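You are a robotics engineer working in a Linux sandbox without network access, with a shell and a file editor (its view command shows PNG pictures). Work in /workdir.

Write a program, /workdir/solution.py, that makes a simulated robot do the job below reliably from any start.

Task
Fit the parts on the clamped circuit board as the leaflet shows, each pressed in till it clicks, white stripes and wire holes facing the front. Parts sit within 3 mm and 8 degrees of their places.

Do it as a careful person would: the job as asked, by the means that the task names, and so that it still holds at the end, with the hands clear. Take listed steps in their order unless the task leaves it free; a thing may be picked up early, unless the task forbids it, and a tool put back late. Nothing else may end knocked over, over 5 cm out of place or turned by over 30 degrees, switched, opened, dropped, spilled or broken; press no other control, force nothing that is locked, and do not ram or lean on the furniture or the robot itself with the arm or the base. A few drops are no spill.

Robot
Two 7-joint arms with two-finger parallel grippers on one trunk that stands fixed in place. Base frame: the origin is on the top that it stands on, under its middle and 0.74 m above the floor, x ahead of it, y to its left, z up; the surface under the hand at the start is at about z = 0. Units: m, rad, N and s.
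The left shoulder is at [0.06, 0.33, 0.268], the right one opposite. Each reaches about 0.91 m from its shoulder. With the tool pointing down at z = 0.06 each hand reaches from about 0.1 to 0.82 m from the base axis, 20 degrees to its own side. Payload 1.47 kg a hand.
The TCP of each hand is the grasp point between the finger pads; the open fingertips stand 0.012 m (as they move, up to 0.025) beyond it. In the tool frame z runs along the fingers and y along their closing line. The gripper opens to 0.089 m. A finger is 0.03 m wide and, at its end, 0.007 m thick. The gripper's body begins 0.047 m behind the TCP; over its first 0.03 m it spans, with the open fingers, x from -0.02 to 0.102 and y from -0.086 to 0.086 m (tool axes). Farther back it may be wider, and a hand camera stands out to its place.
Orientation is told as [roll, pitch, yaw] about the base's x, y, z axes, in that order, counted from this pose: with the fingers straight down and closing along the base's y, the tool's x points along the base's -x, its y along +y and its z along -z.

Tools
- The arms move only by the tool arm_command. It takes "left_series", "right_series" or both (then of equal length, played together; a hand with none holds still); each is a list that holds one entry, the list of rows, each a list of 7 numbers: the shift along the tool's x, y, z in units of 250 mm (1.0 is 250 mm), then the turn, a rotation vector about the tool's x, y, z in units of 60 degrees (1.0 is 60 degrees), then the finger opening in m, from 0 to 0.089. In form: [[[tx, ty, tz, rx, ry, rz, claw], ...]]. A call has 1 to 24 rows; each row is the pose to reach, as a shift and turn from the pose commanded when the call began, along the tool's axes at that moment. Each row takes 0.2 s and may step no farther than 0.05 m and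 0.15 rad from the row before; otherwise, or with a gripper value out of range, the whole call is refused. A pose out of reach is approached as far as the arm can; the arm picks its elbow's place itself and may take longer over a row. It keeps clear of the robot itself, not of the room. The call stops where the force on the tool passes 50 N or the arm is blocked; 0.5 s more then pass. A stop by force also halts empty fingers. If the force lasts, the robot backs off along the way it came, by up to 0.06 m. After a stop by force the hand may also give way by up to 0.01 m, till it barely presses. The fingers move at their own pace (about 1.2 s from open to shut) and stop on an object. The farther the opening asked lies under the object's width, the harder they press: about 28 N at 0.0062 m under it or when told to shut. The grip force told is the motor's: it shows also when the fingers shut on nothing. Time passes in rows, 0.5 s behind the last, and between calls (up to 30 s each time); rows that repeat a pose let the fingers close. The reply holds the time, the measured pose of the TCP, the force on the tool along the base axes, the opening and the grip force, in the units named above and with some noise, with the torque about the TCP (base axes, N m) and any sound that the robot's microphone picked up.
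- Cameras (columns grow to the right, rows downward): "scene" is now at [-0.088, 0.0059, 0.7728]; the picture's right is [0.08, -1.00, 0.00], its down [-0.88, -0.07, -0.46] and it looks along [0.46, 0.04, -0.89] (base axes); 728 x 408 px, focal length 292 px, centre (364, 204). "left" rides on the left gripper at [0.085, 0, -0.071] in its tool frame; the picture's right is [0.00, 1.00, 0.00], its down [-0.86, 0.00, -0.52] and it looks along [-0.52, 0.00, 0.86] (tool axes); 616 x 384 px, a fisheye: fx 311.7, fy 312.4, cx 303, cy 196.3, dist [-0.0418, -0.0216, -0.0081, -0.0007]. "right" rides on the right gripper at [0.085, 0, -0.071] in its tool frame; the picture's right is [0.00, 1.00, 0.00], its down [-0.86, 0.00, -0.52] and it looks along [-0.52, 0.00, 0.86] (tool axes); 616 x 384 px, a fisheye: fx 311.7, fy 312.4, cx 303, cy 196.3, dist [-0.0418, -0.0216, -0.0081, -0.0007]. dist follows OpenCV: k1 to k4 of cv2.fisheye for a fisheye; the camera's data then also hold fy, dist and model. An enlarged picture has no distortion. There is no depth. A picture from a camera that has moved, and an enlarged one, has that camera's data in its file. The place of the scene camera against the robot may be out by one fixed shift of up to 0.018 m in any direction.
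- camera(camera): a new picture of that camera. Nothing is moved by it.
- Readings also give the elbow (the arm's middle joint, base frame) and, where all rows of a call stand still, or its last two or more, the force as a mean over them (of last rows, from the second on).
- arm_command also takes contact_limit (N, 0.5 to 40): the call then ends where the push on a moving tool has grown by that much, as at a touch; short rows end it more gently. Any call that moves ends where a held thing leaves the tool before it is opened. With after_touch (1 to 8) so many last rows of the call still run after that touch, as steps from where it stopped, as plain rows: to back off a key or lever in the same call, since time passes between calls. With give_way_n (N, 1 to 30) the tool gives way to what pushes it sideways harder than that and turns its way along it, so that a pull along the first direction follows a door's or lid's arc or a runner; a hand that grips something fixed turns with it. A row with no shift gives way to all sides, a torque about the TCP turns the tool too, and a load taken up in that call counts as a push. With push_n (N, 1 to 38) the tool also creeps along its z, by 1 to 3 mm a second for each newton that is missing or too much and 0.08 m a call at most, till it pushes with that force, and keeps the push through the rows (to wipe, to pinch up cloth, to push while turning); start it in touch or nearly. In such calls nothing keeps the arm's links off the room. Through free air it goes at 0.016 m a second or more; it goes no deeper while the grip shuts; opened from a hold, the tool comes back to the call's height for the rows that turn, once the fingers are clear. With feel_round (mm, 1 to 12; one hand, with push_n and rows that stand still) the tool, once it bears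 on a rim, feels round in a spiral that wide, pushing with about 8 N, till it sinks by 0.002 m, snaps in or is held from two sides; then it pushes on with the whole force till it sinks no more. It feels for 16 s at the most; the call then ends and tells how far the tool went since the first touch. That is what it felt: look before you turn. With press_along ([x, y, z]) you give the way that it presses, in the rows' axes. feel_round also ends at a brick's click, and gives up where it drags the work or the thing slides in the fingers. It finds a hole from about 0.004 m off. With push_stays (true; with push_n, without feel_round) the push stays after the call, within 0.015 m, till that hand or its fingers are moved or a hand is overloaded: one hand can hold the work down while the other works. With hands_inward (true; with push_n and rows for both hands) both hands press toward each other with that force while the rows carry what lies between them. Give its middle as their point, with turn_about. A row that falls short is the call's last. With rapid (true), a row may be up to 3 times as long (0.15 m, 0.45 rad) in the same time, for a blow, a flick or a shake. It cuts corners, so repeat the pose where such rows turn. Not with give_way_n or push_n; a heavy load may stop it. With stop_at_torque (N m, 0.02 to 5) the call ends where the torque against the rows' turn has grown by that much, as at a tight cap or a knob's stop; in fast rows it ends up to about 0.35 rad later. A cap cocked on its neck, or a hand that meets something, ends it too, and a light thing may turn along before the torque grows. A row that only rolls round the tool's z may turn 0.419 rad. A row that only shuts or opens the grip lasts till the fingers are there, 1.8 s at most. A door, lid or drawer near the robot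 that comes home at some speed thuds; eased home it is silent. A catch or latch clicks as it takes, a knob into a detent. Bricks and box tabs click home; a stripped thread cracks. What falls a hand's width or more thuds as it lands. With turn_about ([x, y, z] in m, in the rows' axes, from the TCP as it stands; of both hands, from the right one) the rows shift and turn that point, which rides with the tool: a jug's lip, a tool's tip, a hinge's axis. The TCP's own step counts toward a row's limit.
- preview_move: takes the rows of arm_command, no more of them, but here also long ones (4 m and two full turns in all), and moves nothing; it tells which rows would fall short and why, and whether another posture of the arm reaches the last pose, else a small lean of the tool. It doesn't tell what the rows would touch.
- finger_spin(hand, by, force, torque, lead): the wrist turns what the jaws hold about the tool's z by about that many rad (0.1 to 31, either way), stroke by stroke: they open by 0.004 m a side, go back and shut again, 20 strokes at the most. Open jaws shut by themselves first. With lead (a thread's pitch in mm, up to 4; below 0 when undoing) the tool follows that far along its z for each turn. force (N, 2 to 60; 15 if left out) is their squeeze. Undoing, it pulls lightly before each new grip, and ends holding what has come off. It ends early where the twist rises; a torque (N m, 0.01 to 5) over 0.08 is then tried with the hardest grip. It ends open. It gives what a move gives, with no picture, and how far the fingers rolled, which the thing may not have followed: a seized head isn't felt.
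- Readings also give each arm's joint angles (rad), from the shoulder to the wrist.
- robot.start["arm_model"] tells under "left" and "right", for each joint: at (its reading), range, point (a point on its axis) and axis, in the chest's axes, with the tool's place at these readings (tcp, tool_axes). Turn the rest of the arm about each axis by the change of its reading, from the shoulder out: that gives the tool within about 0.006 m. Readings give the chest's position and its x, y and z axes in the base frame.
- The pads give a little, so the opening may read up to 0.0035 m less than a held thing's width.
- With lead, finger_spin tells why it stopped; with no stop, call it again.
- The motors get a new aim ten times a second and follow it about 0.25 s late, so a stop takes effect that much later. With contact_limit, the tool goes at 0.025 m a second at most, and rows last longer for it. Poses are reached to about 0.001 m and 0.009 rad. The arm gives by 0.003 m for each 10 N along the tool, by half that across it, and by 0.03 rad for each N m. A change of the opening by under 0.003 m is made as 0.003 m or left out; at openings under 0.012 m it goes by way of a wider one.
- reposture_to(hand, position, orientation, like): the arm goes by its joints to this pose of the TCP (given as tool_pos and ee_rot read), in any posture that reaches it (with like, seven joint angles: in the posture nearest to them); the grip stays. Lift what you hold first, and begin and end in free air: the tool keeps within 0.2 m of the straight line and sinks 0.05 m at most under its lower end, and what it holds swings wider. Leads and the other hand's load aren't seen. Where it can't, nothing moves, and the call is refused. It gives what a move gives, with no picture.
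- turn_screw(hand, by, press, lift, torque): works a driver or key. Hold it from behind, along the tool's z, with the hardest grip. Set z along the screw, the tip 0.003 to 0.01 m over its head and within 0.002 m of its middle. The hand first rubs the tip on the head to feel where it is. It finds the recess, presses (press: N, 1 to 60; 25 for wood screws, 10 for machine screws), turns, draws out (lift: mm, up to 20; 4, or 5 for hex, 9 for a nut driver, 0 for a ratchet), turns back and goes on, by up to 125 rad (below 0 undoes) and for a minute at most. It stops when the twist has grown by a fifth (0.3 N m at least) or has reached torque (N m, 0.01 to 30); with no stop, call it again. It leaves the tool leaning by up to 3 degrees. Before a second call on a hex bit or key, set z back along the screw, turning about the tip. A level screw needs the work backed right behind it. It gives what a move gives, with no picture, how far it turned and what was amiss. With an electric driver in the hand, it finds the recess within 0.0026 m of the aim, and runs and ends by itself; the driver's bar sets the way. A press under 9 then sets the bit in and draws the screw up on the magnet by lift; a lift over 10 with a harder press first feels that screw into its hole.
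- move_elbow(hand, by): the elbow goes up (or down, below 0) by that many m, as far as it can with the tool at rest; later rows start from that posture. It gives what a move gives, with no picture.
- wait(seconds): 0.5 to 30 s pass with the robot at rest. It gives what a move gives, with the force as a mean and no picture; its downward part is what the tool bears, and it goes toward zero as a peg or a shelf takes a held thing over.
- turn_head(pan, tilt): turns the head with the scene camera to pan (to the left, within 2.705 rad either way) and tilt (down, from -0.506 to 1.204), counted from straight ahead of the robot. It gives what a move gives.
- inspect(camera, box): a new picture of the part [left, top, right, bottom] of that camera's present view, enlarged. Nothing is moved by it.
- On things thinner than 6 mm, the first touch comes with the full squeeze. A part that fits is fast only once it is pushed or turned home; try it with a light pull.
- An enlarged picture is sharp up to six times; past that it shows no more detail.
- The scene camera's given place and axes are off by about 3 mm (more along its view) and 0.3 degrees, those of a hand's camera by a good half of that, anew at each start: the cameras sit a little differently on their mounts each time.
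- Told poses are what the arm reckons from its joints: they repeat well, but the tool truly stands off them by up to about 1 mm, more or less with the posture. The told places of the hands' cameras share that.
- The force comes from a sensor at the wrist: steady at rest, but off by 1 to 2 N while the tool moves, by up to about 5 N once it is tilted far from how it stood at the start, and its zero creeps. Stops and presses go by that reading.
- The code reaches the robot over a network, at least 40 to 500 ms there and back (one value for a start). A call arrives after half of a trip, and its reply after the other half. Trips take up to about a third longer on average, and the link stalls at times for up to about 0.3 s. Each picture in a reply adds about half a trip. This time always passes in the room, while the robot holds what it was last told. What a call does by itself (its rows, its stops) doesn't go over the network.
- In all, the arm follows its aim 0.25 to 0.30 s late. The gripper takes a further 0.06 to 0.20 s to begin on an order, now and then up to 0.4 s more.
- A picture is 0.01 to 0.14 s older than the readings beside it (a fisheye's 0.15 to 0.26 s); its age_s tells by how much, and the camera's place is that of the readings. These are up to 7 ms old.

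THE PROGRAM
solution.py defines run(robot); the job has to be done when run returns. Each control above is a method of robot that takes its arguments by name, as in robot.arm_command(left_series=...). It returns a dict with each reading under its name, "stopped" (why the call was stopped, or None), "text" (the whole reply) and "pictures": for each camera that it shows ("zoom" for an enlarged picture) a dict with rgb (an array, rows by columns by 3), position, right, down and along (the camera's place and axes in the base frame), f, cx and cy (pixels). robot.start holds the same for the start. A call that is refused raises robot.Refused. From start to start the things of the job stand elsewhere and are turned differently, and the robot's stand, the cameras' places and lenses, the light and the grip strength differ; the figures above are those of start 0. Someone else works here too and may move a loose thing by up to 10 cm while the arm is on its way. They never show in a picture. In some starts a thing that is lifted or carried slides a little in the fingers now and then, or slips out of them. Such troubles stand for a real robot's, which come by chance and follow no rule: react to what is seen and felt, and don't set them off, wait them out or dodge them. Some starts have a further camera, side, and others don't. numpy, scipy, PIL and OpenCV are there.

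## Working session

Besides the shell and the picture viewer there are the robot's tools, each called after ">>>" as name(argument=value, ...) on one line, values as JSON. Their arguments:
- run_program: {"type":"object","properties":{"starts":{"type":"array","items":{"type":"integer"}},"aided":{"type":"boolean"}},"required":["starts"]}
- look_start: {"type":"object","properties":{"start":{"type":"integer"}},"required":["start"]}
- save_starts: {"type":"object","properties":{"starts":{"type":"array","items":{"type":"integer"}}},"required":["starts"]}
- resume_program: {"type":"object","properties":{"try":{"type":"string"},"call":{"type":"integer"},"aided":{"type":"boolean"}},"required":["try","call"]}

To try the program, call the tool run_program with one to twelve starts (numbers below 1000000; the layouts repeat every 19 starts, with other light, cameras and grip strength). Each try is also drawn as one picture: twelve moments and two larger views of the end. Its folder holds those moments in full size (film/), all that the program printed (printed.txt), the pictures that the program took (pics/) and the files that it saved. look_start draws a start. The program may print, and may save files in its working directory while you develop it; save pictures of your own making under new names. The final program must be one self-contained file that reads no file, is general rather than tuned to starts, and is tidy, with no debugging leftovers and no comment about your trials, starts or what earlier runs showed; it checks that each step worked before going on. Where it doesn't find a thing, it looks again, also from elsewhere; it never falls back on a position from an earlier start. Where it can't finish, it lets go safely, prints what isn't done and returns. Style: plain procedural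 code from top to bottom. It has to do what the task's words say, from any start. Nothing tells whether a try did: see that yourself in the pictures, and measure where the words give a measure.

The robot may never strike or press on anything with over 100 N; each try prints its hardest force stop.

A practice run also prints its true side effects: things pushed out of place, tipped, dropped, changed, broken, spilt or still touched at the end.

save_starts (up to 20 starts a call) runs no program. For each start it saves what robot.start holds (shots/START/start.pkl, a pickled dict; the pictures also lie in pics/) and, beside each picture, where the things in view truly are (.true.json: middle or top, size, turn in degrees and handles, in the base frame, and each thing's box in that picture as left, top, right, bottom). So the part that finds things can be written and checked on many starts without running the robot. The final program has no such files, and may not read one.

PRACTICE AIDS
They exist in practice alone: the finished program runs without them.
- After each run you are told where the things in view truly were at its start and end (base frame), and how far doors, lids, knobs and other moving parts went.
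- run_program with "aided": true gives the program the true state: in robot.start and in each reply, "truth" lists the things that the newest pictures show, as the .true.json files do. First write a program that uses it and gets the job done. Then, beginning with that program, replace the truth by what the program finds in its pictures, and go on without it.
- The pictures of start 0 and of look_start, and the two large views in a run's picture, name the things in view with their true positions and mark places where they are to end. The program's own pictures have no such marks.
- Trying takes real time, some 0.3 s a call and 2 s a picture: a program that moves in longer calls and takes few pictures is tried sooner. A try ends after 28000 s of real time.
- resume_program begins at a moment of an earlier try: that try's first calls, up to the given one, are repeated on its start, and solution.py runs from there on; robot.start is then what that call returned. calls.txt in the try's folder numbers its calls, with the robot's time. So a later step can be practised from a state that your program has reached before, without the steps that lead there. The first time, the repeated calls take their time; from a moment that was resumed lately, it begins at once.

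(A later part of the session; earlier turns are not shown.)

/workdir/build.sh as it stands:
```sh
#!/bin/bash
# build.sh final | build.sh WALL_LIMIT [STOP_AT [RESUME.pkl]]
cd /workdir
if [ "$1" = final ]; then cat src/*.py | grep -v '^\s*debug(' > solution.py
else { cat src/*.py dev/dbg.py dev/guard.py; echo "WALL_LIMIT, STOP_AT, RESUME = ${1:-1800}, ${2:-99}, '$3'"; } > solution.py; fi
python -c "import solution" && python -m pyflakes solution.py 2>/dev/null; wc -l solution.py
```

View /workdir/runs/062_start163/film.png

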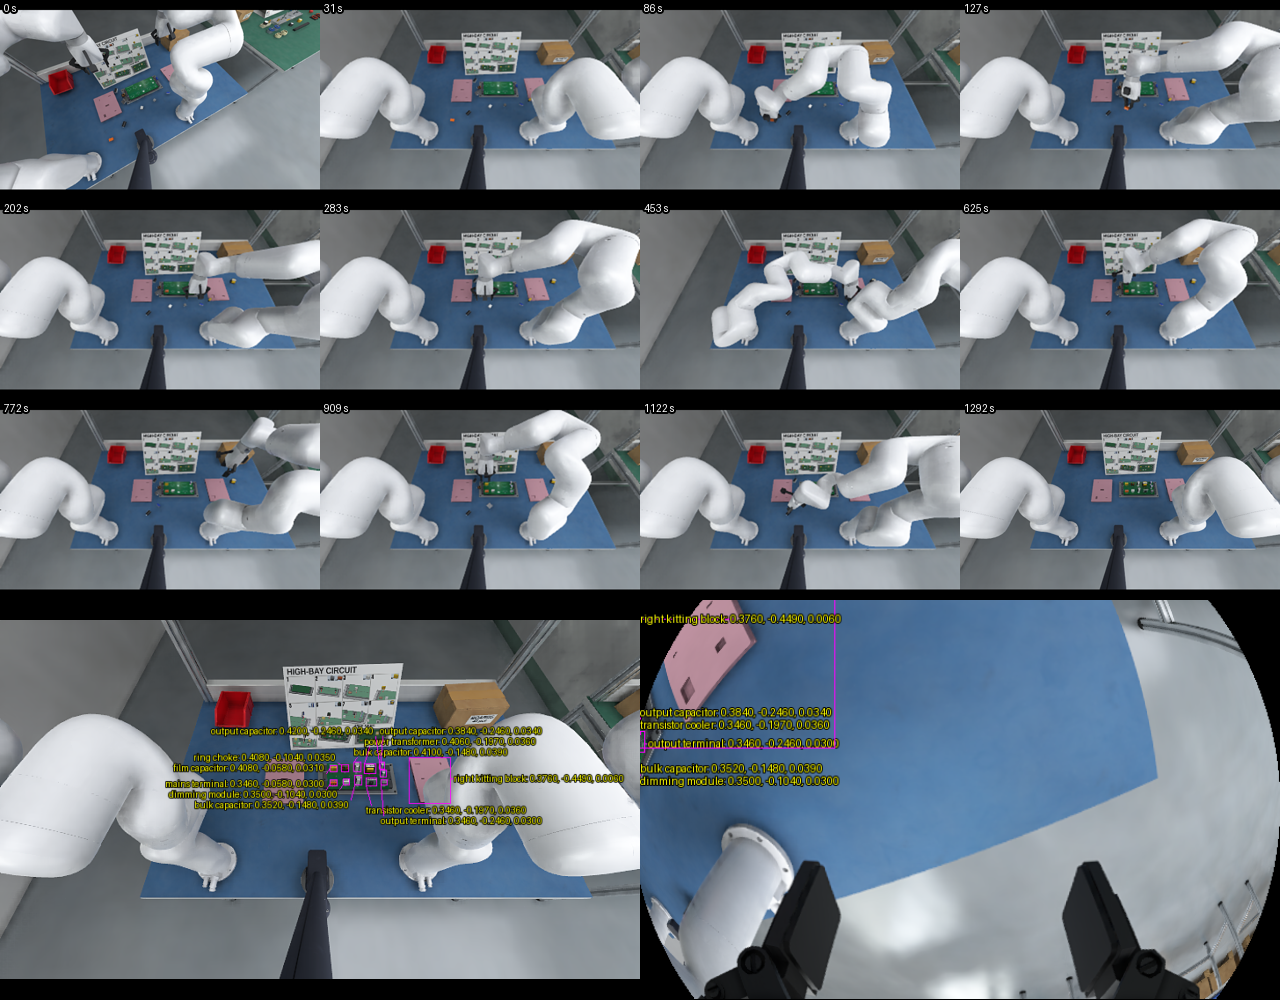

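```bash
cd /workdir; ./build.sh final; awk 'length>126' solution.py | wc -l; grep -n "debug\|open(\|pickle\|truth\|import " solution.py; grep -n "#" solution.py | cut -c1-140; python - <<'EOF'
import ast,re
src=open('/workdir/solution.py').read(); t=ast.parse(src)
names=[n.name for n in t.body if isinstance(n,ast.FunctionDef)]+[x.id for n in t.body if isinstance(n,ast.Assign) for tg in n.targets for x in ast.walk(tg) if isinstance(x,ast.Name)]
print('unused',[n for n in names if len(re.findall(r'\b'+n+r'\b',src))<2 and n!='run'])
EOF
sed -n 1,22p solution.py; cp solution.py keep/final063.py; md5sum solution.py
```

```text
2166 solution.py
0
7:import itertools
9:import cv2
10:import numpy as np
11:from scipy.optimize import least_squares
12:from scipy.sparse import csr_matrix
13:from scipy.spatial import ConvexHull
14:from scipy.spatial.transform import Rotation
24:# ---------------------------------------------------------------- geometry
112:# ---------------------------------------------------------------- shapes of the parts
113:# A part's frame (mm): the origin is the middle of its underside, z is up and its front faces -y.
189:# How far up from its underside (mm) the fingers reach that hold a part by its foot.
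269:# ---------------------------------------------------------------- fitting shapes to pictures
345:# ---------------------------------------------------------------- colours
403:# ---------------------------------------------------------------- searching for a part's pose
569:# ---------------------------------------------------------------- finding the board
625:# ---------------------------------------------------------------- arm model
785:# ---------------------------------------------------------------- moving and looking
1014:# ---------------------------------------------------------------- finding a hand camera's true place
1047:# ---------------------------------------------------------------- surveying the table
1291:# ---------------------------------------------------------------- picking out one part
1293:# Seen from above: size (mm), shares of orange, yellow and blue, and brightness against the mat.
1470:# ---------------------------------------------------------------- taking hold of a part
1471:# A part is taken by its "top" (ready to be fitted), by its "foot" (to be passed to the other hand),
1472:# or "anyhow" (to be laid down where there is more room).
1915:# ---------------------------------------------------------------- passing a part on and fitting it
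unused []
"""Fit eleven through-hole parts on the clamped board, in the leaflet's order.

A lying part is taken by its pin end with one hand and passed to the other hand,
which takes it by its top. Poses come from fitting shape models to pictures.
A pose is a pair (position, rotation matrix); lengths are in m unless marked mm.
"""
import itertools

import cv2
import numpy as np
from scipy.optimize import least_squares
from scipy.sparse import csr_matrix
from scipy.spatial import ConvexHull
from scipy.spatial.transform import Rotation

MM = 0.001
HANDS = ("left", "right")
OTHER = {"left": "right", "right": "left"}
SIDE = {"left": 1, "right": -1}
UP = np.array([0.0, 0.0, 1.0])
TOOL_DOWN = np.diag([-1.0, 1.0, -1.0])

18a3a0089097d29bf2dfdce72c2b12e6  solution.py
```

>>> run_program(starts=[159,160,161,162,148,149,153,176,182,174,166,177])

```text
start 159: the program ran to its end; ended at 1550 s after 834 calls; force stops 0; side effects: none; picture: runs/063_start159/film.png
truly, at the start (base frame, m): mains terminal middle [0.515, 0.052, 0.007], turned 114.0 degrees; film capacitor middle [0.239, -0.099, 0.006], turned 158.0 degrees; ring choke middle [0.154, 0.255, 0.009], turned -69.0 degrees; dimming module middle [0.164, -0.227, 0.008], turned 146.0 degrees; bulk capacitor middle [0.225, 0.302, 0.011], turned 45.0 degrees; bulk capacitor middle [0.461, 0.231, 0.027], turned -44.0 degrees; power transformer middle [0.627, -0.297, 0.017], turned 38.0 degrees; transistor cooler middle [0.532, 0.253, 0.008], turned 90.0 degrees; output capacitor middle [0.212, -0.189, 0.008], turned -75.0 degrees; output capacitor middle [0.306, -0.221, 0.008], turned 57.0 degrees; output terminal middle [0.49, -0.402, 0.007], turned 84.0 degrees; left kitting block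 middle [0.37, 0.23, 0.006], turned -90.0 degrees; leaflet middle [0.656, -0.018, 0.133], turned -87.0 degrees; right kitting block middle [0.359, -0.326, 0.006], turned -89.0 degrees
truly, at the end (base frame, m): mains terminal middle [0.346, 0.042, 0.03], turned -90.0 degrees; film capacitor middle [0.408, 0.042, 0.031], turned -90.0 degrees; ring choke middle [0.408, -0.004, 0.035], turned 90.0 degrees; dimming module middle [0.35, -0.004, 0.03], turned -90.0 degrees; bulk capacitor middle [0.41, -0.048, 0.039], turned -90.0 degrees; bulk capacitor middle [0.352, -0.048, 0.039], turned -90.0 degrees; power transformer middle [0.406, -0.097, 0.036], turned -90.0 degrees; transistor cooler middle [0.346, -0.097, 0.036], turned -91.0 degrees; output capacitor middle [0.42, -0.146, 0.034], turned -90.0 degrees; output capacitor middle [0.384, -0.146, 0.034], turned -90.0 degrees; output terminal middle [0.346, -0.146, 0.03], turned -90.0 degrees
All parts are fitted and clicked home.

start 160: the program ran to its end; ended at 1062 s after 732 calls; force stops 0; side effects: none; picture: runs/063_start160/film.png
truly, at the start (base frame, m): mains terminal middle [0.461, -0.039, 0.009], turned -76.0 degrees; film capacitor middle [0.482, -0.21, 0.006], turned 62.0 degrees; ring choke middle [0.261, 0.077, 0.009], turned 45.0 degrees; dimming module middle [0.144, -0.215, 0.008], turned 111.0 degrees; bulk capacitor middle [0.471, 0.352, 0.011], turned 40.0 degrees; bulk capacitor middle [0.37, 0.326, 0.014], turned 59.0 degrees; power transformer middle [0.268, -0.206, 0.017], turned -180.0 degrees; transistor cooler middle [0.556, 0.187, 0.008], turned -25.0 degrees; output capacitor middle [0.218, -0.206, 0.008], turned -97.0 degrees; output capacitor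 middle [0.289, -0.055, 0.008], turned 158.0 degrees; output terminal middle [0.47, 0.007, 0.007], turned 100.0 degrees; leaflet middle [0.62, -0.074, 0.133], turned -89.0 degrees; right kitting block middle [0.37, -0.33, 0.006], turned -90.0 degrees; left kitting block middle [0.335, 0.236, 0.006], turned -97.0 degrees
truly, at the end (base frame, m): mains terminal middle [0.346, 0.042, 0.03], turned -90.0 degrees; film capacitor middle [0.408, 0.042, 0.031], turned -90.0 degrees; ring choke middle [0.408, -0.004, 0.035], turned -90.0 degrees; dimming module middle [0.35, -0.004, 0.03], turned -90.0 degrees; bulk capacitor middle [0.41, -0.048, 0.039], turned -90.0 degrees; bulk capacitor middle [0.352, -0.048, 0.039], turned -90.0 degrees; power transformer middle [0.406, -0.097, 0.036], turned -90.0 degrees; transistor cooler middle [0.346, -0.097, 0.036], turned -90.0 degrees; output capacitor middle [0.42, -0.146, 0.034], turned -90.0 degrees; output capacitor middle [0.384, -0.146, 0.034], turned -90.0 degrees; output terminal middle [0.346, -0.146, 0.03], turned -90.0 degrees
All parts are fitted and clicked home.

start 161: the program ran to its end; ended at 1422 s after 947 calls; force stops 0; side effects: none; picture: runs/063_start161/film.png
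truly, at the start (base frame, m): mains terminal middle [0.386, 0.36, 0.007], turned 147.0 degrees; film capacitor middle [0.264, -0.084, 0.006], turned 112.0 degrees; ring choke middle [0.453, 0.107, 0.013], turned 97.0 degrees; dimming module middle [0.486, -0.153, 0.008], turned 120.0 degrees; bulk capacitor middle [0.081, 0.227, 0.011], turned -2.0 degrees; bulk capacitor middle [0.464, -0.015, 0.016], turned -19.0 degrees; power transformer middle [0.566, -0.425, 0.017], turned -71.0 degrees; transistor cooler middle [0.568, 0.264, 0.008], turned -117.0 degrees; output capacitor middle [0.391, -0.417, 0.008], turned -176.0 degrees; output capacitor middle [0.5, -0.11, 0.008], turned -169.0 degrees; output terminal middle [0.528, -0.261, 0.007], turned -63.0 degrees; right kitting block middle [0.37, -0.33, 0.006], turned -90.0 degrees; left kitting block middle [0.37, 0.23, 0.006], turned -90.0 degrees; leaflet middle [0.638, 0.005, 0.133], turned -91.0 degrees
truly, at the end (base frame, m): mains terminal middle [0.346, 0.042, 0.03], turned -90.0 degrees; film capacitor middle [0.408, 0.042, 0.031], turned -90.0 degrees; ring choke middle [0.408, -0.004, 0.035], turned 91.0 degrees; dimming module middle [0.35, -0.004, 0.03], turned -90.0 degrees; bulk capacitor middle [0.41, -0.048, 0.039], turned -90.0 degrees; bulk capacitor middle [0.352, -0.048, 0.039], turned -90.0 degrees; power transformer middle [0.406, -0.097, 0.036], turned -90.0 degrees; transistor cooler middle [0.346, -0.097, 0.036], turned -90.0 degrees; output capacitor middle [0.384, -0.146, 0.034], turned -90.0 degrees; output capacitor middle [0.42, -0.146, 0.034], turned -90.0 degrees; output terminal middle [0.346, -0.146, 0.03], turned -90.0 degrees
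All parts are fitted and clicked home.

start 162: the program ran to its end; ended at 1471 s after 949 calls; force stops 0; side effects: none; picture: runs/063_start162/film.png
truly, at the start (base frame, m): mains terminal middle [0.189, 0.129, 0.007], turned -134.0 degrees; film capacitor middle [0.458, -0.226, 0.006], turned 23.0 degrees; ring choke middle [0.328, 0.391, 0.012], turned 174.0 degrees; dimming module middle [0.199, -0.013, 0.008], turned 97.0 degrees; bulk capacitor middle [0.191, 0.201, 0.011], turned 106.0 degrees; bulk capacitor middle [0.47, 0.144, 0.011], turned -176.0 degrees; power transformer middle [0.347, -0.402, 0.017], turned -139.0 degrees; transistor cooler middle [0.416, 0.509, 0.008], turned -36.0 degrees; output capacitor middle [0.468, -0.091, 0.008], turned 0.0 degrees; output capacitor middle [0.224, -0.135, 0.008], turned 166.0 degrees; output terminal middle [0.078, -0.235, 0.007], turned 155.0 degrees; leaflet middle [0.613, 0.04, 0.133], turned -103.0 degrees; left kitting block middle [0.353, 0.301, 0.006], turned -86.0 degrees; right kitting block middle [0.32, -0.23, 0.006], turned -90.0 degrees
truly, at the end (base frame, m): mains terminal middle [0.296, 0.142, 0.03], turned -90.0 degrees; film capacitor middle [0.358, 0.142, 0.031], turned -90.0 degrees; ring choke middle [0.358, 0.096, 0.035], turned -90.0 degrees; dimming module middle [0.3, 0.096, 0.03], turned -90.0 degrees; bulk capacitor middle [0.302, 0.052, 0.039], turned -90.0 degrees; bulk capacitor middle [0.36, 0.052, 0.039], turned -90.0 degrees; power transformer middle [0.356, 0.003, 0.036], turned -90.0 degrees; transistor cooler middle [0.296, 0.003, 0.036], turned -90.0 degrees; output capacitor middle [0.334, -0.046, 0.034], turned -90.0 degrees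; output capacitor middle [0.37, -0.046, 0.034], turned -90.0 degrees; output terminal middle [0.296, -0.046, 0.03], turned -90.0 degrees
All parts are fitted and clicked home.

start 148: the program ran to its end; ended at 1623 s after 1106 calls; force stops 0; side effects: none; picture: runs/063_start148/film.png
truly, at the start (base frame, m): mains terminal middle [0.275, 0.149, 0.007], turned -38.0 degrees; film capacitor middle [0.499, 0.01, 0.006], turned -148.0 degrees; ring choke middle [0.488, 0.288, 0.009], turned -100.0 degrees; dimming module middle [0.209, 0.019, 0.008], turned -96.0 degrees; bulk capacitor middle [0.207, 0.101, 0.011], turned -23.0 degrees; bulk capacitor middle [0.187, 0.15, 0.011], turned 0.0 degrees; power transformer middle [0.497, -0.058, 0.017], turned -103.0 degrees; transistor cooler middle [0.424, 0.362, 0.011], turned 141.0 degrees; output capacitor middle [0.484, -0.174, 0.008], turned 91.0 degrees; output capacitor middle [0.343, -0.13, 0.008], turned 68.0 degrees; output terminal middle [0.545, -0.28, 0.007], turned -23.0 degrees; right kitting block middle [0.37, -0.23, 0.006], turned -90.0 degrees; leaflet middle [0.639, -0.014, 0.133], turned -89.0 degrees; left kitting block middle [0.309, 0.357, 0.006], turned -88.0 degrees; board carton middle [0.71, -0.45, 0.06], turned -86.0 degrees
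truly, at the end (base frame, m): mains terminal middle [0.346, 0.142, 0.03], turned -90.0 degrees; film capacitor middle [0.408, 0.142, 0.031], turned -90.0 degrees; ring choke middle [0.408, 0.096, 0.035], turned -90.0 degrees; dimming module middle [0.35, 0.096, 0.03], turned -90.0 degrees; bulk capacitor middle [0.352, 0.052, 0.039], turned -90.0 degrees; bulk capacitor middle [0.41, 0.052, 0.039], turned -90.0 degrees; power transformer middle [0.406, 0.003, 0.036], turned -90.0 degrees; transistor cooler middle [0.346, 0.003, 0.036], turned -90.0 degrees; output capacitor middle [0.384, -0.046, 0.034], turned -90.0 degrees; output capacitor middle [0.42, -0.046, 0.034], turned -90.0 degrees; output terminal middle [0.346, -0.046, 0.03], turned -90.0 degrees; left kitting block middle [0.309, 0.357, 0.006], turned -88.0 degrees
All parts are fitted and clicked home.

start 149: the program ran to its end; ended at 1287 s after 803 calls; force stops 0; side effects: none; picture: runs/063_start149/film.png
truly, at the start (base frame, m): mains terminal middle [0.501, 0.263, 0.007], turned -28.0 degrees; film capacitor middle [0.334, -0.454, 0.006], turned -79.0 degrees; ring choke middle [0.081, 0.21, 0.009], turned -53.0 degrees; dimming module middle [0.113, -0.178, 0.008], turned -104.0 degrees; bulk capacitor middle [0.095, 0.148, 0.011], turned -102.0 degrees; bulk capacitor middle [0.152, 0.179, 0.011], turned -164.0 degrees; power transformer middle [0.436, -0.195, 0.019], turned 33.0 degrees; transistor cooler middle [0.427, -0.066, 0.008], turned -119.0 degrees; output capacitor middle [0.301, -0.36, 0.008], turned -85.0 degrees; output capacitor middle [0.455, -0.27, 0.008], turned 89.0 degrees; output terminal middle [0.186, -0.411, 0.007], turned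 80.0 degrees; right kitting block middle [0.343, -0.279, 0.006], turned -98.0 degrees; leaflet middle [0.606, -0.021, 0.133], turned -82.0 degrees; left kitting block middle [0.32, 0.28, 0.006], turned -90.0 degrees
truly, at the end (base frame, m): mains terminal middle [0.296, 0.092, 0.03], turned -90.0 degrees; film capacitor middle [0.358, 0.092, 0.031], turned -90.0 degrees; ring choke middle [0.358, 0.046, 0.035], turned -90.0 degrees; dimming module middle [0.3, 0.046, 0.03], turned -90.0 degrees; bulk capacitor middle [0.302, 0.002, 0.039], turned -90.0 degrees; bulk capacitor middle [0.36, 0.002, 0.039], turned -90.0 degrees; power transformer middle [0.356, -0.047, 0.036], turned -90.0 degrees; transistor cooler middle [0.296, -0.047, 0.036], turned -90.0 degrees; output capacitor middle [0.37, -0.096, 0.034], turned -90.0 degrees; output capacitor middle [0.334, -0.096, 0.034], turned -90.0 degrees; output terminal middle [0.296, -0.096, 0.03], turned -90.0 degrees
All parts are fitted and clicked home.

start 153: the program ran to its end; ended at 1515 s after 986 calls; force stops 0; side effects: none; picture: runs/063_start153/film.png
truly, at the start (base frame, m): mains terminal middle [0.182, 0.307, 0.007], turned 16.0 degrees; film capacitor middle [0.339, 0.004, 0.014], turned -171.0 degrees; ring choke middle [0.386, 0.326, 0.009], turned 165.0 degrees; dimming module middle [0.154, -0.021, 0.008], turned 43.0 degrees; bulk capacitor middle [0.272, 0.283, 0.011], turned -112.0 degrees; bulk capacitor middle [0.385, 0.585, 0.011], turned 99.0 degrees; power transformer middle [0.154, 0.133, 0.017], turned -39.0 degrees; transistor cooler middle [0.222, 0.174, 0.008], turned -33.0 degrees; output capacitor middle [0.269, 0.0, 0.008], turned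 11.0 degrees; output capacitor middle [0.257, -0.159, 0.008], turned 86.0 degrees; output terminal middle [0.108, -0.163, 0.007], turned 63.0 degrees; leaflet middle [0.613, 0.046, 0.133], turned -88.0 degrees; right kitting block middle [0.37, -0.13, 0.006], turned -90.0 degrees; left kitting block middle [0.37, 0.43, 0.006], turned -90.0 degrees
truly, at the end (base frame, m): mains terminal middle [0.346, 0.242, 0.03], turned -90.0 degrees; film capacitor middle [0.408, 0.242, 0.031], turned -90.0 degrees; ring choke middle [0.408, 0.196, 0.035], turned -90.0 degrees; dimming module middle [0.35, 0.196, 0.03], turned -90.0 degrees; bulk capacitor middle [0.352, 0.152, 0.039], turned -90.0 degrees; bulk capacitor middle [0.41, 0.152, 0.039], turned -90.0 degrees; power transformer middle [0.406, 0.103, 0.036], turned -90.0 degrees; transistor cooler middle [0.346, 0.103, 0.036], turned -90.0 degrees; output capacitor middle [0.384, 0.054, 0.034], turned -90.0 degrees; output capacitor middle [0.42, 0.054, 0.034], turned -90.0 degrees; output terminal middle [0.346, 0.054, 0.03], turned -90.0 degrees; left kitting block middle [0.37, 0.43, 0.006], turned -90.0 degrees
All parts are fitted and clicked home.

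start 176: the program ran to its end; ended at 1288 s after 849 calls; force stops 0; side effects: none; picture: runs/063_start176/film.png
truly, at the start (base frame, m): mains terminal middle [0.133, 0.23, 0.007], turned -90.0 degrees; film capacitor middle [0.052, -0.22, 0.006], turned -92.0 degrees; ring choke middle [0.362, 0.231, 0.013], turned 32.0 degrees; dimming module middle [0.239, -0.31, 0.008], turned 51.0 degrees; bulk capacitor middle [0.407, 0.313, 0.011], turned -170.0 degrees; bulk capacitor middle [0.135, 0.102, 0.011], turned -9.0 degrees; power transformer middle [0.317, -0.061, 0.019], turned 136.0 degrees; transistor cooler middle [0.413, 0.444, 0.008], turned -151.0 degrees; output capacitor middle [0.393, -0.248, 0.008], turned -109.0 degrees; output capacitor middle [0.41, 0.088, 0.008], turned -173.0 degrees; output terminal middle [0.371, 0.129, 0.007], turned -39.0 degrees; leaflet middle [0.557, 0.166, 0.133], turned -92.0 degrees; left kitting block middle [0.27, 0.38, 0.006], turned -90.0 degrees; right kitting block middle [0.27, -0.18, 0.006], turned -90.0 degrees
truly, at the end (base frame, m): mains terminal middle [0.246, 0.192, 0.03], turned -90.0 degrees; film capacitor middle [0.308, 0.192, 0.031], turned -90.0 degrees; ring choke middle [0.308, 0.146, 0.035], turned -89.0 degrees; dimming module middle [0.25, 0.146, 0.03], turned -90.0 degrees; bulk capacitor middle [0.252, 0.102, 0.039], turned -90.0 degrees; bulk capacitor middle [0.31, 0.102, 0.039], turned -90.0 degrees; power transformer middle [0.306, 0.053, 0.036], turned -90.0 degrees; transistor cooler middle [0.246, 0.053, 0.036], turned -90.0 degrees; output capacitor middle [0.32, 0.004, 0.034], turned -90.0 degrees; output capacitor middle [0.284, 0.004, 0.034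], turned -90.0 degrees; output terminal middle [0.246, 0.004, 0.03], turned -90.0 degrees; left kitting block middle [0.27, 0.38, 0.006], turned -90.0 degrees
All parts are fitted and clicked home.

start 182: the program ran to its end; ended at 1411 s after 882 calls; force stops 0; side effects: none; picture: runs/063_start182/film.png
truly, at the start (base frame, m): mains terminal middle [0.134, 0.18, 0.007], turned -98.0 degrees; film capacitor middle [0.279, -0.37, 0.02], turned -43.0 degrees; ring choke middle [0.39, 0.0, 0.015], turned -4.0 degrees; dimming module middle [0.235, -0.078, 0.008], turned -35.0 degrees; bulk capacitor middle [0.461, 0.033, 0.011], turned -28.0 degrees; bulk capacitor middle [0.18, 0.075, 0.011], turned 138.0 degrees; power transformer middle [0.446, -0.588, 0.017], turned 72.0 degrees; transistor cooler middle [0.346, 0.013, 0.011], turned -73.0 degrees; output capacitor middle [0.399, -0.292, 0.016], turned 174.0 degrees; output capacitor middle [0.248, -0.31, 0.008], turned -118.0 degrees; output terminal middle [0.244, -0.187, 0.007], turned 23.0 degrees; leaflet middle [0.627, -0.091, 0.133], turned -87.0 degrees; right kitting block middle [0.382, -0.444, 0.006], turned -88.0 degrees; left kitting block middle [0.37, 0.13, 0.006], turned -90.0 degrees; board carton middle [0.71, -0.65, 0.06], turned -86.0 degrees
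truly, at the end (base frame, m): mains terminal middle [0.346, -0.058, 0.03], turned -90.0 degrees; film capacitor middle [0.408, -0.058, 0.031], turned -90.0 degrees; ring choke middle [0.408, -0.104, 0.035], turned -89.0 degrees; dimming module middle [0.35, -0.104, 0.03], turned -90.0 degrees; bulk capacitor middle [0.352, -0.148, 0.039], turned -90.0 degrees; bulk capacitor middle [0.41, -0.148, 0.039], turned -90.0 degrees; power transformer middle [0.406, -0.197, 0.036], turned -90.0 degrees; transistor cooler middle [0.346, -0.197, 0.036], turned -90.0 degrees; output capacitor middle [0.384, -0.246, 0.034], turned -90.0 degrees; output capacitor middle [0.42, -0.246, 0.034], turned -90.0 degrees; output terminal middle [0.346, -0.246, 0.03], turned -90.0 degrees; right kitting block middle [0.382, -0.444, 0.006], turned -88.0 degrees
All parts are fitted and clicked home.

start 174: the program ran to its end; ended at 1269 s after 728 calls; force stops 0; side effects: none; picture: runs/063_start174/film.png
truly, at the start (base frame, m): mains terminal middle [0.162, 0.021, 0.007], turned 16.0 degrees; film capacitor middle [0.258, -0.473, 0.006], turned -115.0 degrees; ring choke middle [0.416, 0.283, 0.009], turned -41.0 degrees; dimming module middle [0.496, -0.363, 0.008], turned 7.0 degrees; bulk capacitor middle [0.119, -0.07, 0.011], turned 144.0 degrees; bulk capacitor middle [0.391, 0.085, 0.011], turned 2.0 degrees; power transformer middle [0.394, -0.204, 0.017], turned 34.0 degrees; transistor cooler middle [0.397, -0.072, 0.008], turned -86.0 degrees; output capacitor middle [0.156, -0.054, 0.008], turned -177.0 degrees; output capacitor middle [0.364, -0.153, 0.008], turned 130.0 degrees; output terminal middle [0.319, -0.459, 0.007],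 turned 47.0 degrees; leaflet middle [0.548, 0.0, 0.133], turned -86.0 degrees; left kitting block middle [0.27, 0.23, 0.006], turned -90.0 degrees; right kitting block middle [0.27, -0.33, 0.006], turned -90.0 degrees
truly, at the end (base frame, m): mains terminal middle [0.246, 0.042, 0.03], turned -90.0 degrees; film capacitor middle [0.308, 0.042, 0.031], turned -90.0 degrees; ring choke middle [0.308, -0.004, 0.035], turned -90.0 degrees; dimming module middle [0.25, -0.004, 0.03], turned -90.0 degrees; bulk capacitor middle [0.252, -0.048, 0.039], turned -90.0 degrees; bulk capacitor middle [0.31, -0.048, 0.039], turned -90.0 degrees; power transformer middle [0.306, -0.097, 0.036], turned -90.0 degrees; transistor cooler middle [0.246, -0.097, 0.036], turned -90.0 degrees; output capacitor middle [0.284, -0.146, 0.034], turned -90.0 degrees; output capacitor middle [0.32, -0.146, 0.034], turned -90.0 degrees; output terminal middle [0.246, -0.146, 0.03], turned -90.0 degrees; right kitting block middle [0.27, -0.33, 0.006], turned -90.0 degrees
All parts are fitted and clicked home.

start 166: the program ran to its end; ended at 1244 s after 814 calls; force stops 0; side effects: none; picture: runs/063_start166/film.png
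truly, at the start (base frame, m): mains terminal middle [0.459, 0.027, 0.007], turned 168.0 degrees; film capacitor middle [0.469, -0.323, 0.006], turned -26.0 degrees; ring choke middle [0.389, 0.019, 0.013], turned -159.0 degrees; dimming module middle [0.413, -0.348, 0.012], turned -179.0 degrees; bulk capacitor middle [0.312, 0.284, 0.011], turned -118.0 degrees; bulk capacitor middle [0.095, 0.163, 0.011], turned -52.0 degrees; power transformer middle [0.211, -0.207, 0.017], turned 26.0 degrees; transistor cooler middle [0.248, -0.099, 0.008], turned 95.0 degrees; output capacitor middle [0.242, -0.327, 0.008], turned -95.0 degrees; output capacitor middle [0.407, -0.568, 0.008], turned -23.0 degrees; output terminal middle [0.199, -0.464, 0.007], turned 132.0 degrees; leaflet middle [0.617, -0.144, 0.133], turned -93.0 degrees; left kitting block middle [0.37, 0.13, 0.006], turned -90.0 degrees; right kitting block middle [0.37, -0.433, 0.006], turned -90.0 degrees
truly, at the end (base frame, m): mains terminal middle [0.346, -0.058, 0.03], turned -90.0 degrees; film capacitor middle [0.408, -0.058, 0.031], turned -90.0 degrees; ring choke middle [0.408, -0.104, 0.035], turned -90.0 degrees; dimming module middle [0.35, -0.104, 0.03], turned -90.0 degrees; bulk capacitor middle [0.41, -0.148, 0.039], turned -90.0 degrees; bulk capacitor middle [0.352, -0.148, 0.039], turned -90.0 degrees; power transformer middle [0.406, -0.197, 0.036], turned -90.0 degrees; transistor cooler middle [0.346, -0.197, 0.036], turned -90.0 degrees; output capacitor middle [0.384, -0.246, 0.034], turned -90.0 degrees; output capacitor middle [0.42, -0.246, 0.034], turned -90.0 degrees; output terminal middle [0.346, -0.246, 0.03], turned -90.0 degrees; right kitting block middle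 [0.37, -0.433, 0.006], turned -90.0 degrees
All parts are fitted and clicked home.

start 177: the program ran to its end; ended at 1118 s after 761 calls; force stops 0; side effects: none; picture: runs/063_start177/film.png
truly, at the start (base frame, m): mains terminal middle [0.458, 0.03, 0.007], turned 93.0 degrees; film capacitor middle [0.45, -0.398, 0.006], turned -106.0 degrees; ring choke middle [0.391, 0.4, 0.015], turned -65.0 degrees; dimming module middle [0.28, -0.145, 0.016], turned 73.0 degrees; bulk capacitor middle [0.553, 0.156, 0.011], turned 91.0 degrees; bulk capacitor middle [0.406, 0.119, 0.017], turned 3.0 degrees; power transformer middle [0.471, -0.295, 0.017], turned 55.0 degrees; transistor cooler middle [0.431, 0.2, 0.008], turned 78.0 degrees; output capacitor middle [0.237, -0.386, 0.008], turned -28.0 degrees; output capacitor middle [0.201, -0.248, 0.008], turned -122.0 degrees; output terminal middle [0.188, -0.039, 0.007], turned -146.0 degrees; right kitting block middle [0.32, -0.267, 0.006], turned -87.0 degrees; leaflet middle [0.613, -0.095, 0.133], turned -91.0 degrees; left kitting block middle [0.298, 0.316, 0.006], turned -91.0 degrees; board carton middle [0.66, -0.5, 0.06], turned -86.0 degrees
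truly, at the end (base frame, m): mains terminal middle [0.296, 0.092, 0.03], turned -90.0 degrees; film capacitor middle [0.358, 0.092, 0.031], turned -90.0 degrees; ring choke middle [0.358, 0.046, 0.035], turned -90.0 degrees; dimming module middle [0.3, 0.046, 0.03], turned -90.0 degrees; bulk capacitor middle [0.36, 0.002, 0.039], turned -90.0 degrees; bulk capacitor middle [0.302, 0.002, 0.039], turned -90.0 degrees; power transformer middle [0.356, -0.047, 0.036], turned -90.0 degrees; transistor cooler middle [0.296, -0.047, 0.036], turned -90.0 degrees; output capacitor middle [0.37, -0.096, 0.034], turned -90.0 degrees; output capacitor middle [0.334, -0.096, 0.034], turned -90.0 degrees; output terminal middle [0.296, -0.096, 0.03], turned -90.0 degrees
All parts are fitted and clicked home.
```

```bash
cd /workdir; md5sum solution.py keep/final063.py runs/063_start177/solution.py; for d in runs/063_*; do echo "$(basename $d): surveys $(ls $d/pics | grep -c 'scene.png') -> $(ls $d/pics | grep 'scene.png' | sort -n | tr '\n' ' ') | $(cat $d/printed.txt | tr '\n' ' ')"; done; grep -h -i "stop\|left the tool\|thud" runs/063_*/calls.txt | head -5; for d in runs/062_*; do echo -n "$(basename $d | cut -c10-):$(ls $d/pics | grep -c 'scene.png')/$(grep -c ' LOST ' $d/log.txt) "; done; python - <<'EOF'
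import cv2,glob,os,numpy as np
tiles=[]
for d in sorted(glob.glob('/workdir/runs/063_*')):
    z=sorted(glob.glob(d+'/pics/*_zoom.png'),key=lambda f:int(os.path.basename(f).split('_')[0]))
    pair=[cv2.resize(cv2.imread(z[k]),(330,330),interpolation=cv2.INTER_AREA) for k in (-3,-1)]
    t=np.hstack(pair); cv2.putText(t,d[-3:],(4,24),0,0.8,(0,255,255),2); tiles.append(t)
cv2.imwrite('/workdir/pics/m.png',np.vstack([np.hstack(tiles[i:i+3]) for i in range(0,12,3)]))
EOF
```

```text
18a3a0089097d29bf2dfdce72c2b12e6  solution.py
18a3a0089097d29bf2dfdce72c2b12e6  keep/final063.py
18a3a0089097d29bf2dfdce72c2b12e6  runs/063_start177/solution.py
063_start148: surveys 8 -> 000_scene.png 006_scene.png 159_scene.png 208_scene.png 440_scene.png 499_scene.png 544_scene.png 842_scene.png  | All parts are fitted and clicked home. 
063_start149: surveys 2 -> 000_scene.png 008_scene.png  | All parts are fitted and clicked home. 
063_start153: surveys 5 -> 000_scene.png 008_scene.png 401_scene.png 867_scene.png 926_scene.png  | All parts are fitted and clicked home. 
063_start159: surveys 3 -> 000_scene.png 009_scene.png 137_scene.png  | All parts are fitted and clicked home. 
063_start160: surveys 2 -> 000_scene.png 009_scene.png  | All parts are fitted and clicked home. 
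063_start161: surveys 4 -> 000_scene.png 007_scene.png 438_scene.png 551_scene.png  | All parts are fitted and clicked home. 
063_start162: surveys 6 -> 000_scene.png 007_scene.png 236_scene.png 304_scene.png 639_scene.png 685_scene.png  | All parts are fitted and clicked home. 
063_start166: surveys 4 -> 000_scene.png 009_scene.png 139_scene.png 191_scene.png  | All parts are fitted and clicked home. 
063_start174: surveys 2 -> 000_scene.png 009_scene.png  | All parts are fitted and clicked home. 
063_start176: surveys 2 -> 000_scene.png 008_scene.png  | All parts are fitted and clicked home. 
063_start177: surveys 2 -> 000_scene.png 006_scene.png  | All parts are fitted and clicked home. 
063_start182: surveys 3 -> 000_scene.png 010_scene.png 496_scene.png  | All parts are fitted and clicked home. 
145:2/0 146:4/1 147:4/2 150:2/0 151:2/0 152:3/1 154:5/2 155:2/0 156:2/0 157:6/2 158:3/1 163:2/0 
```

View /workdir/pics/m.png

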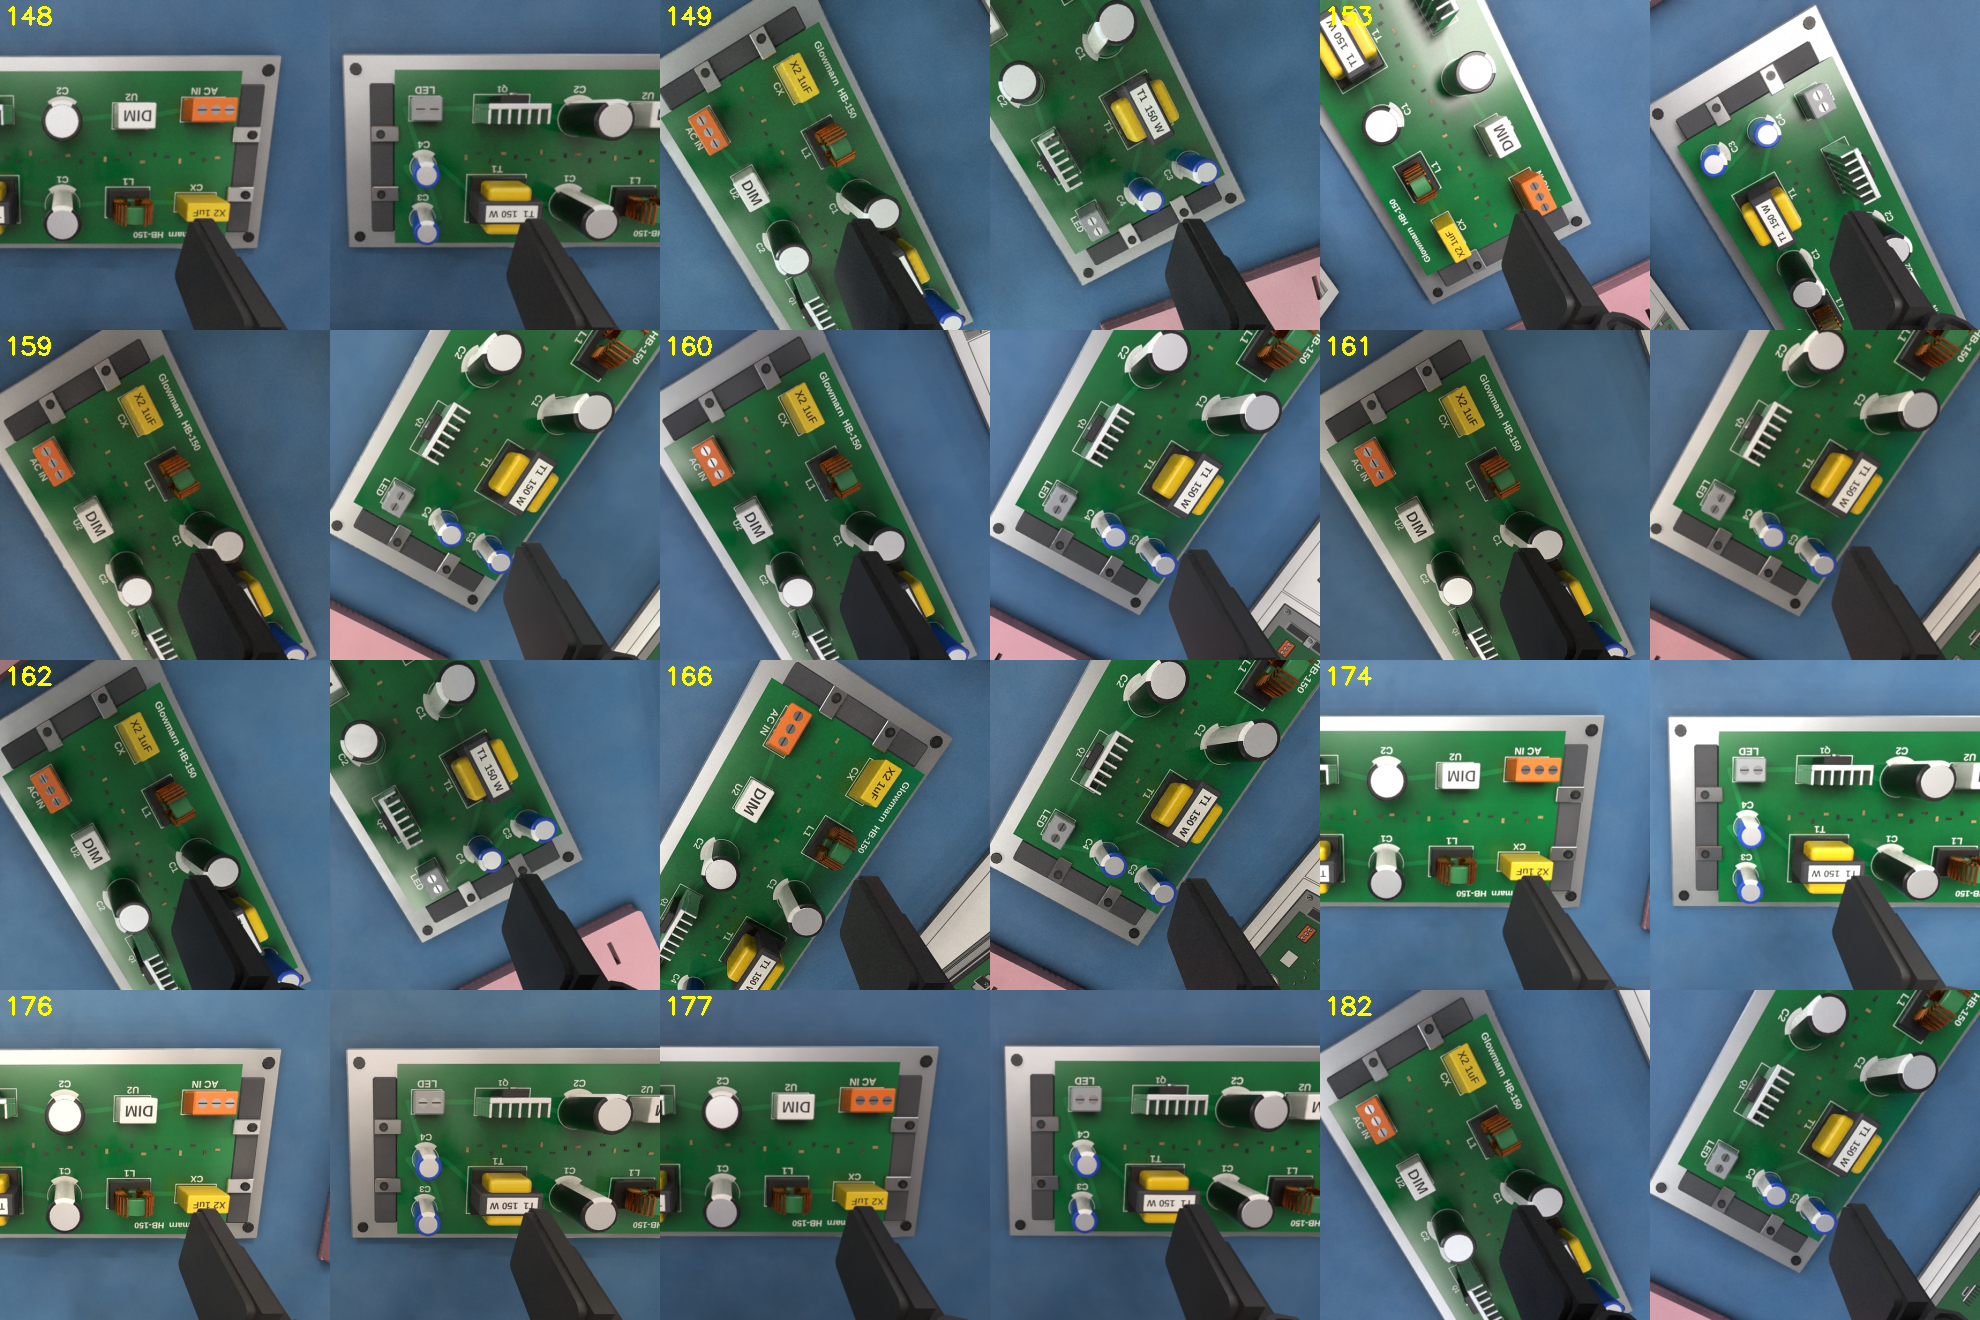

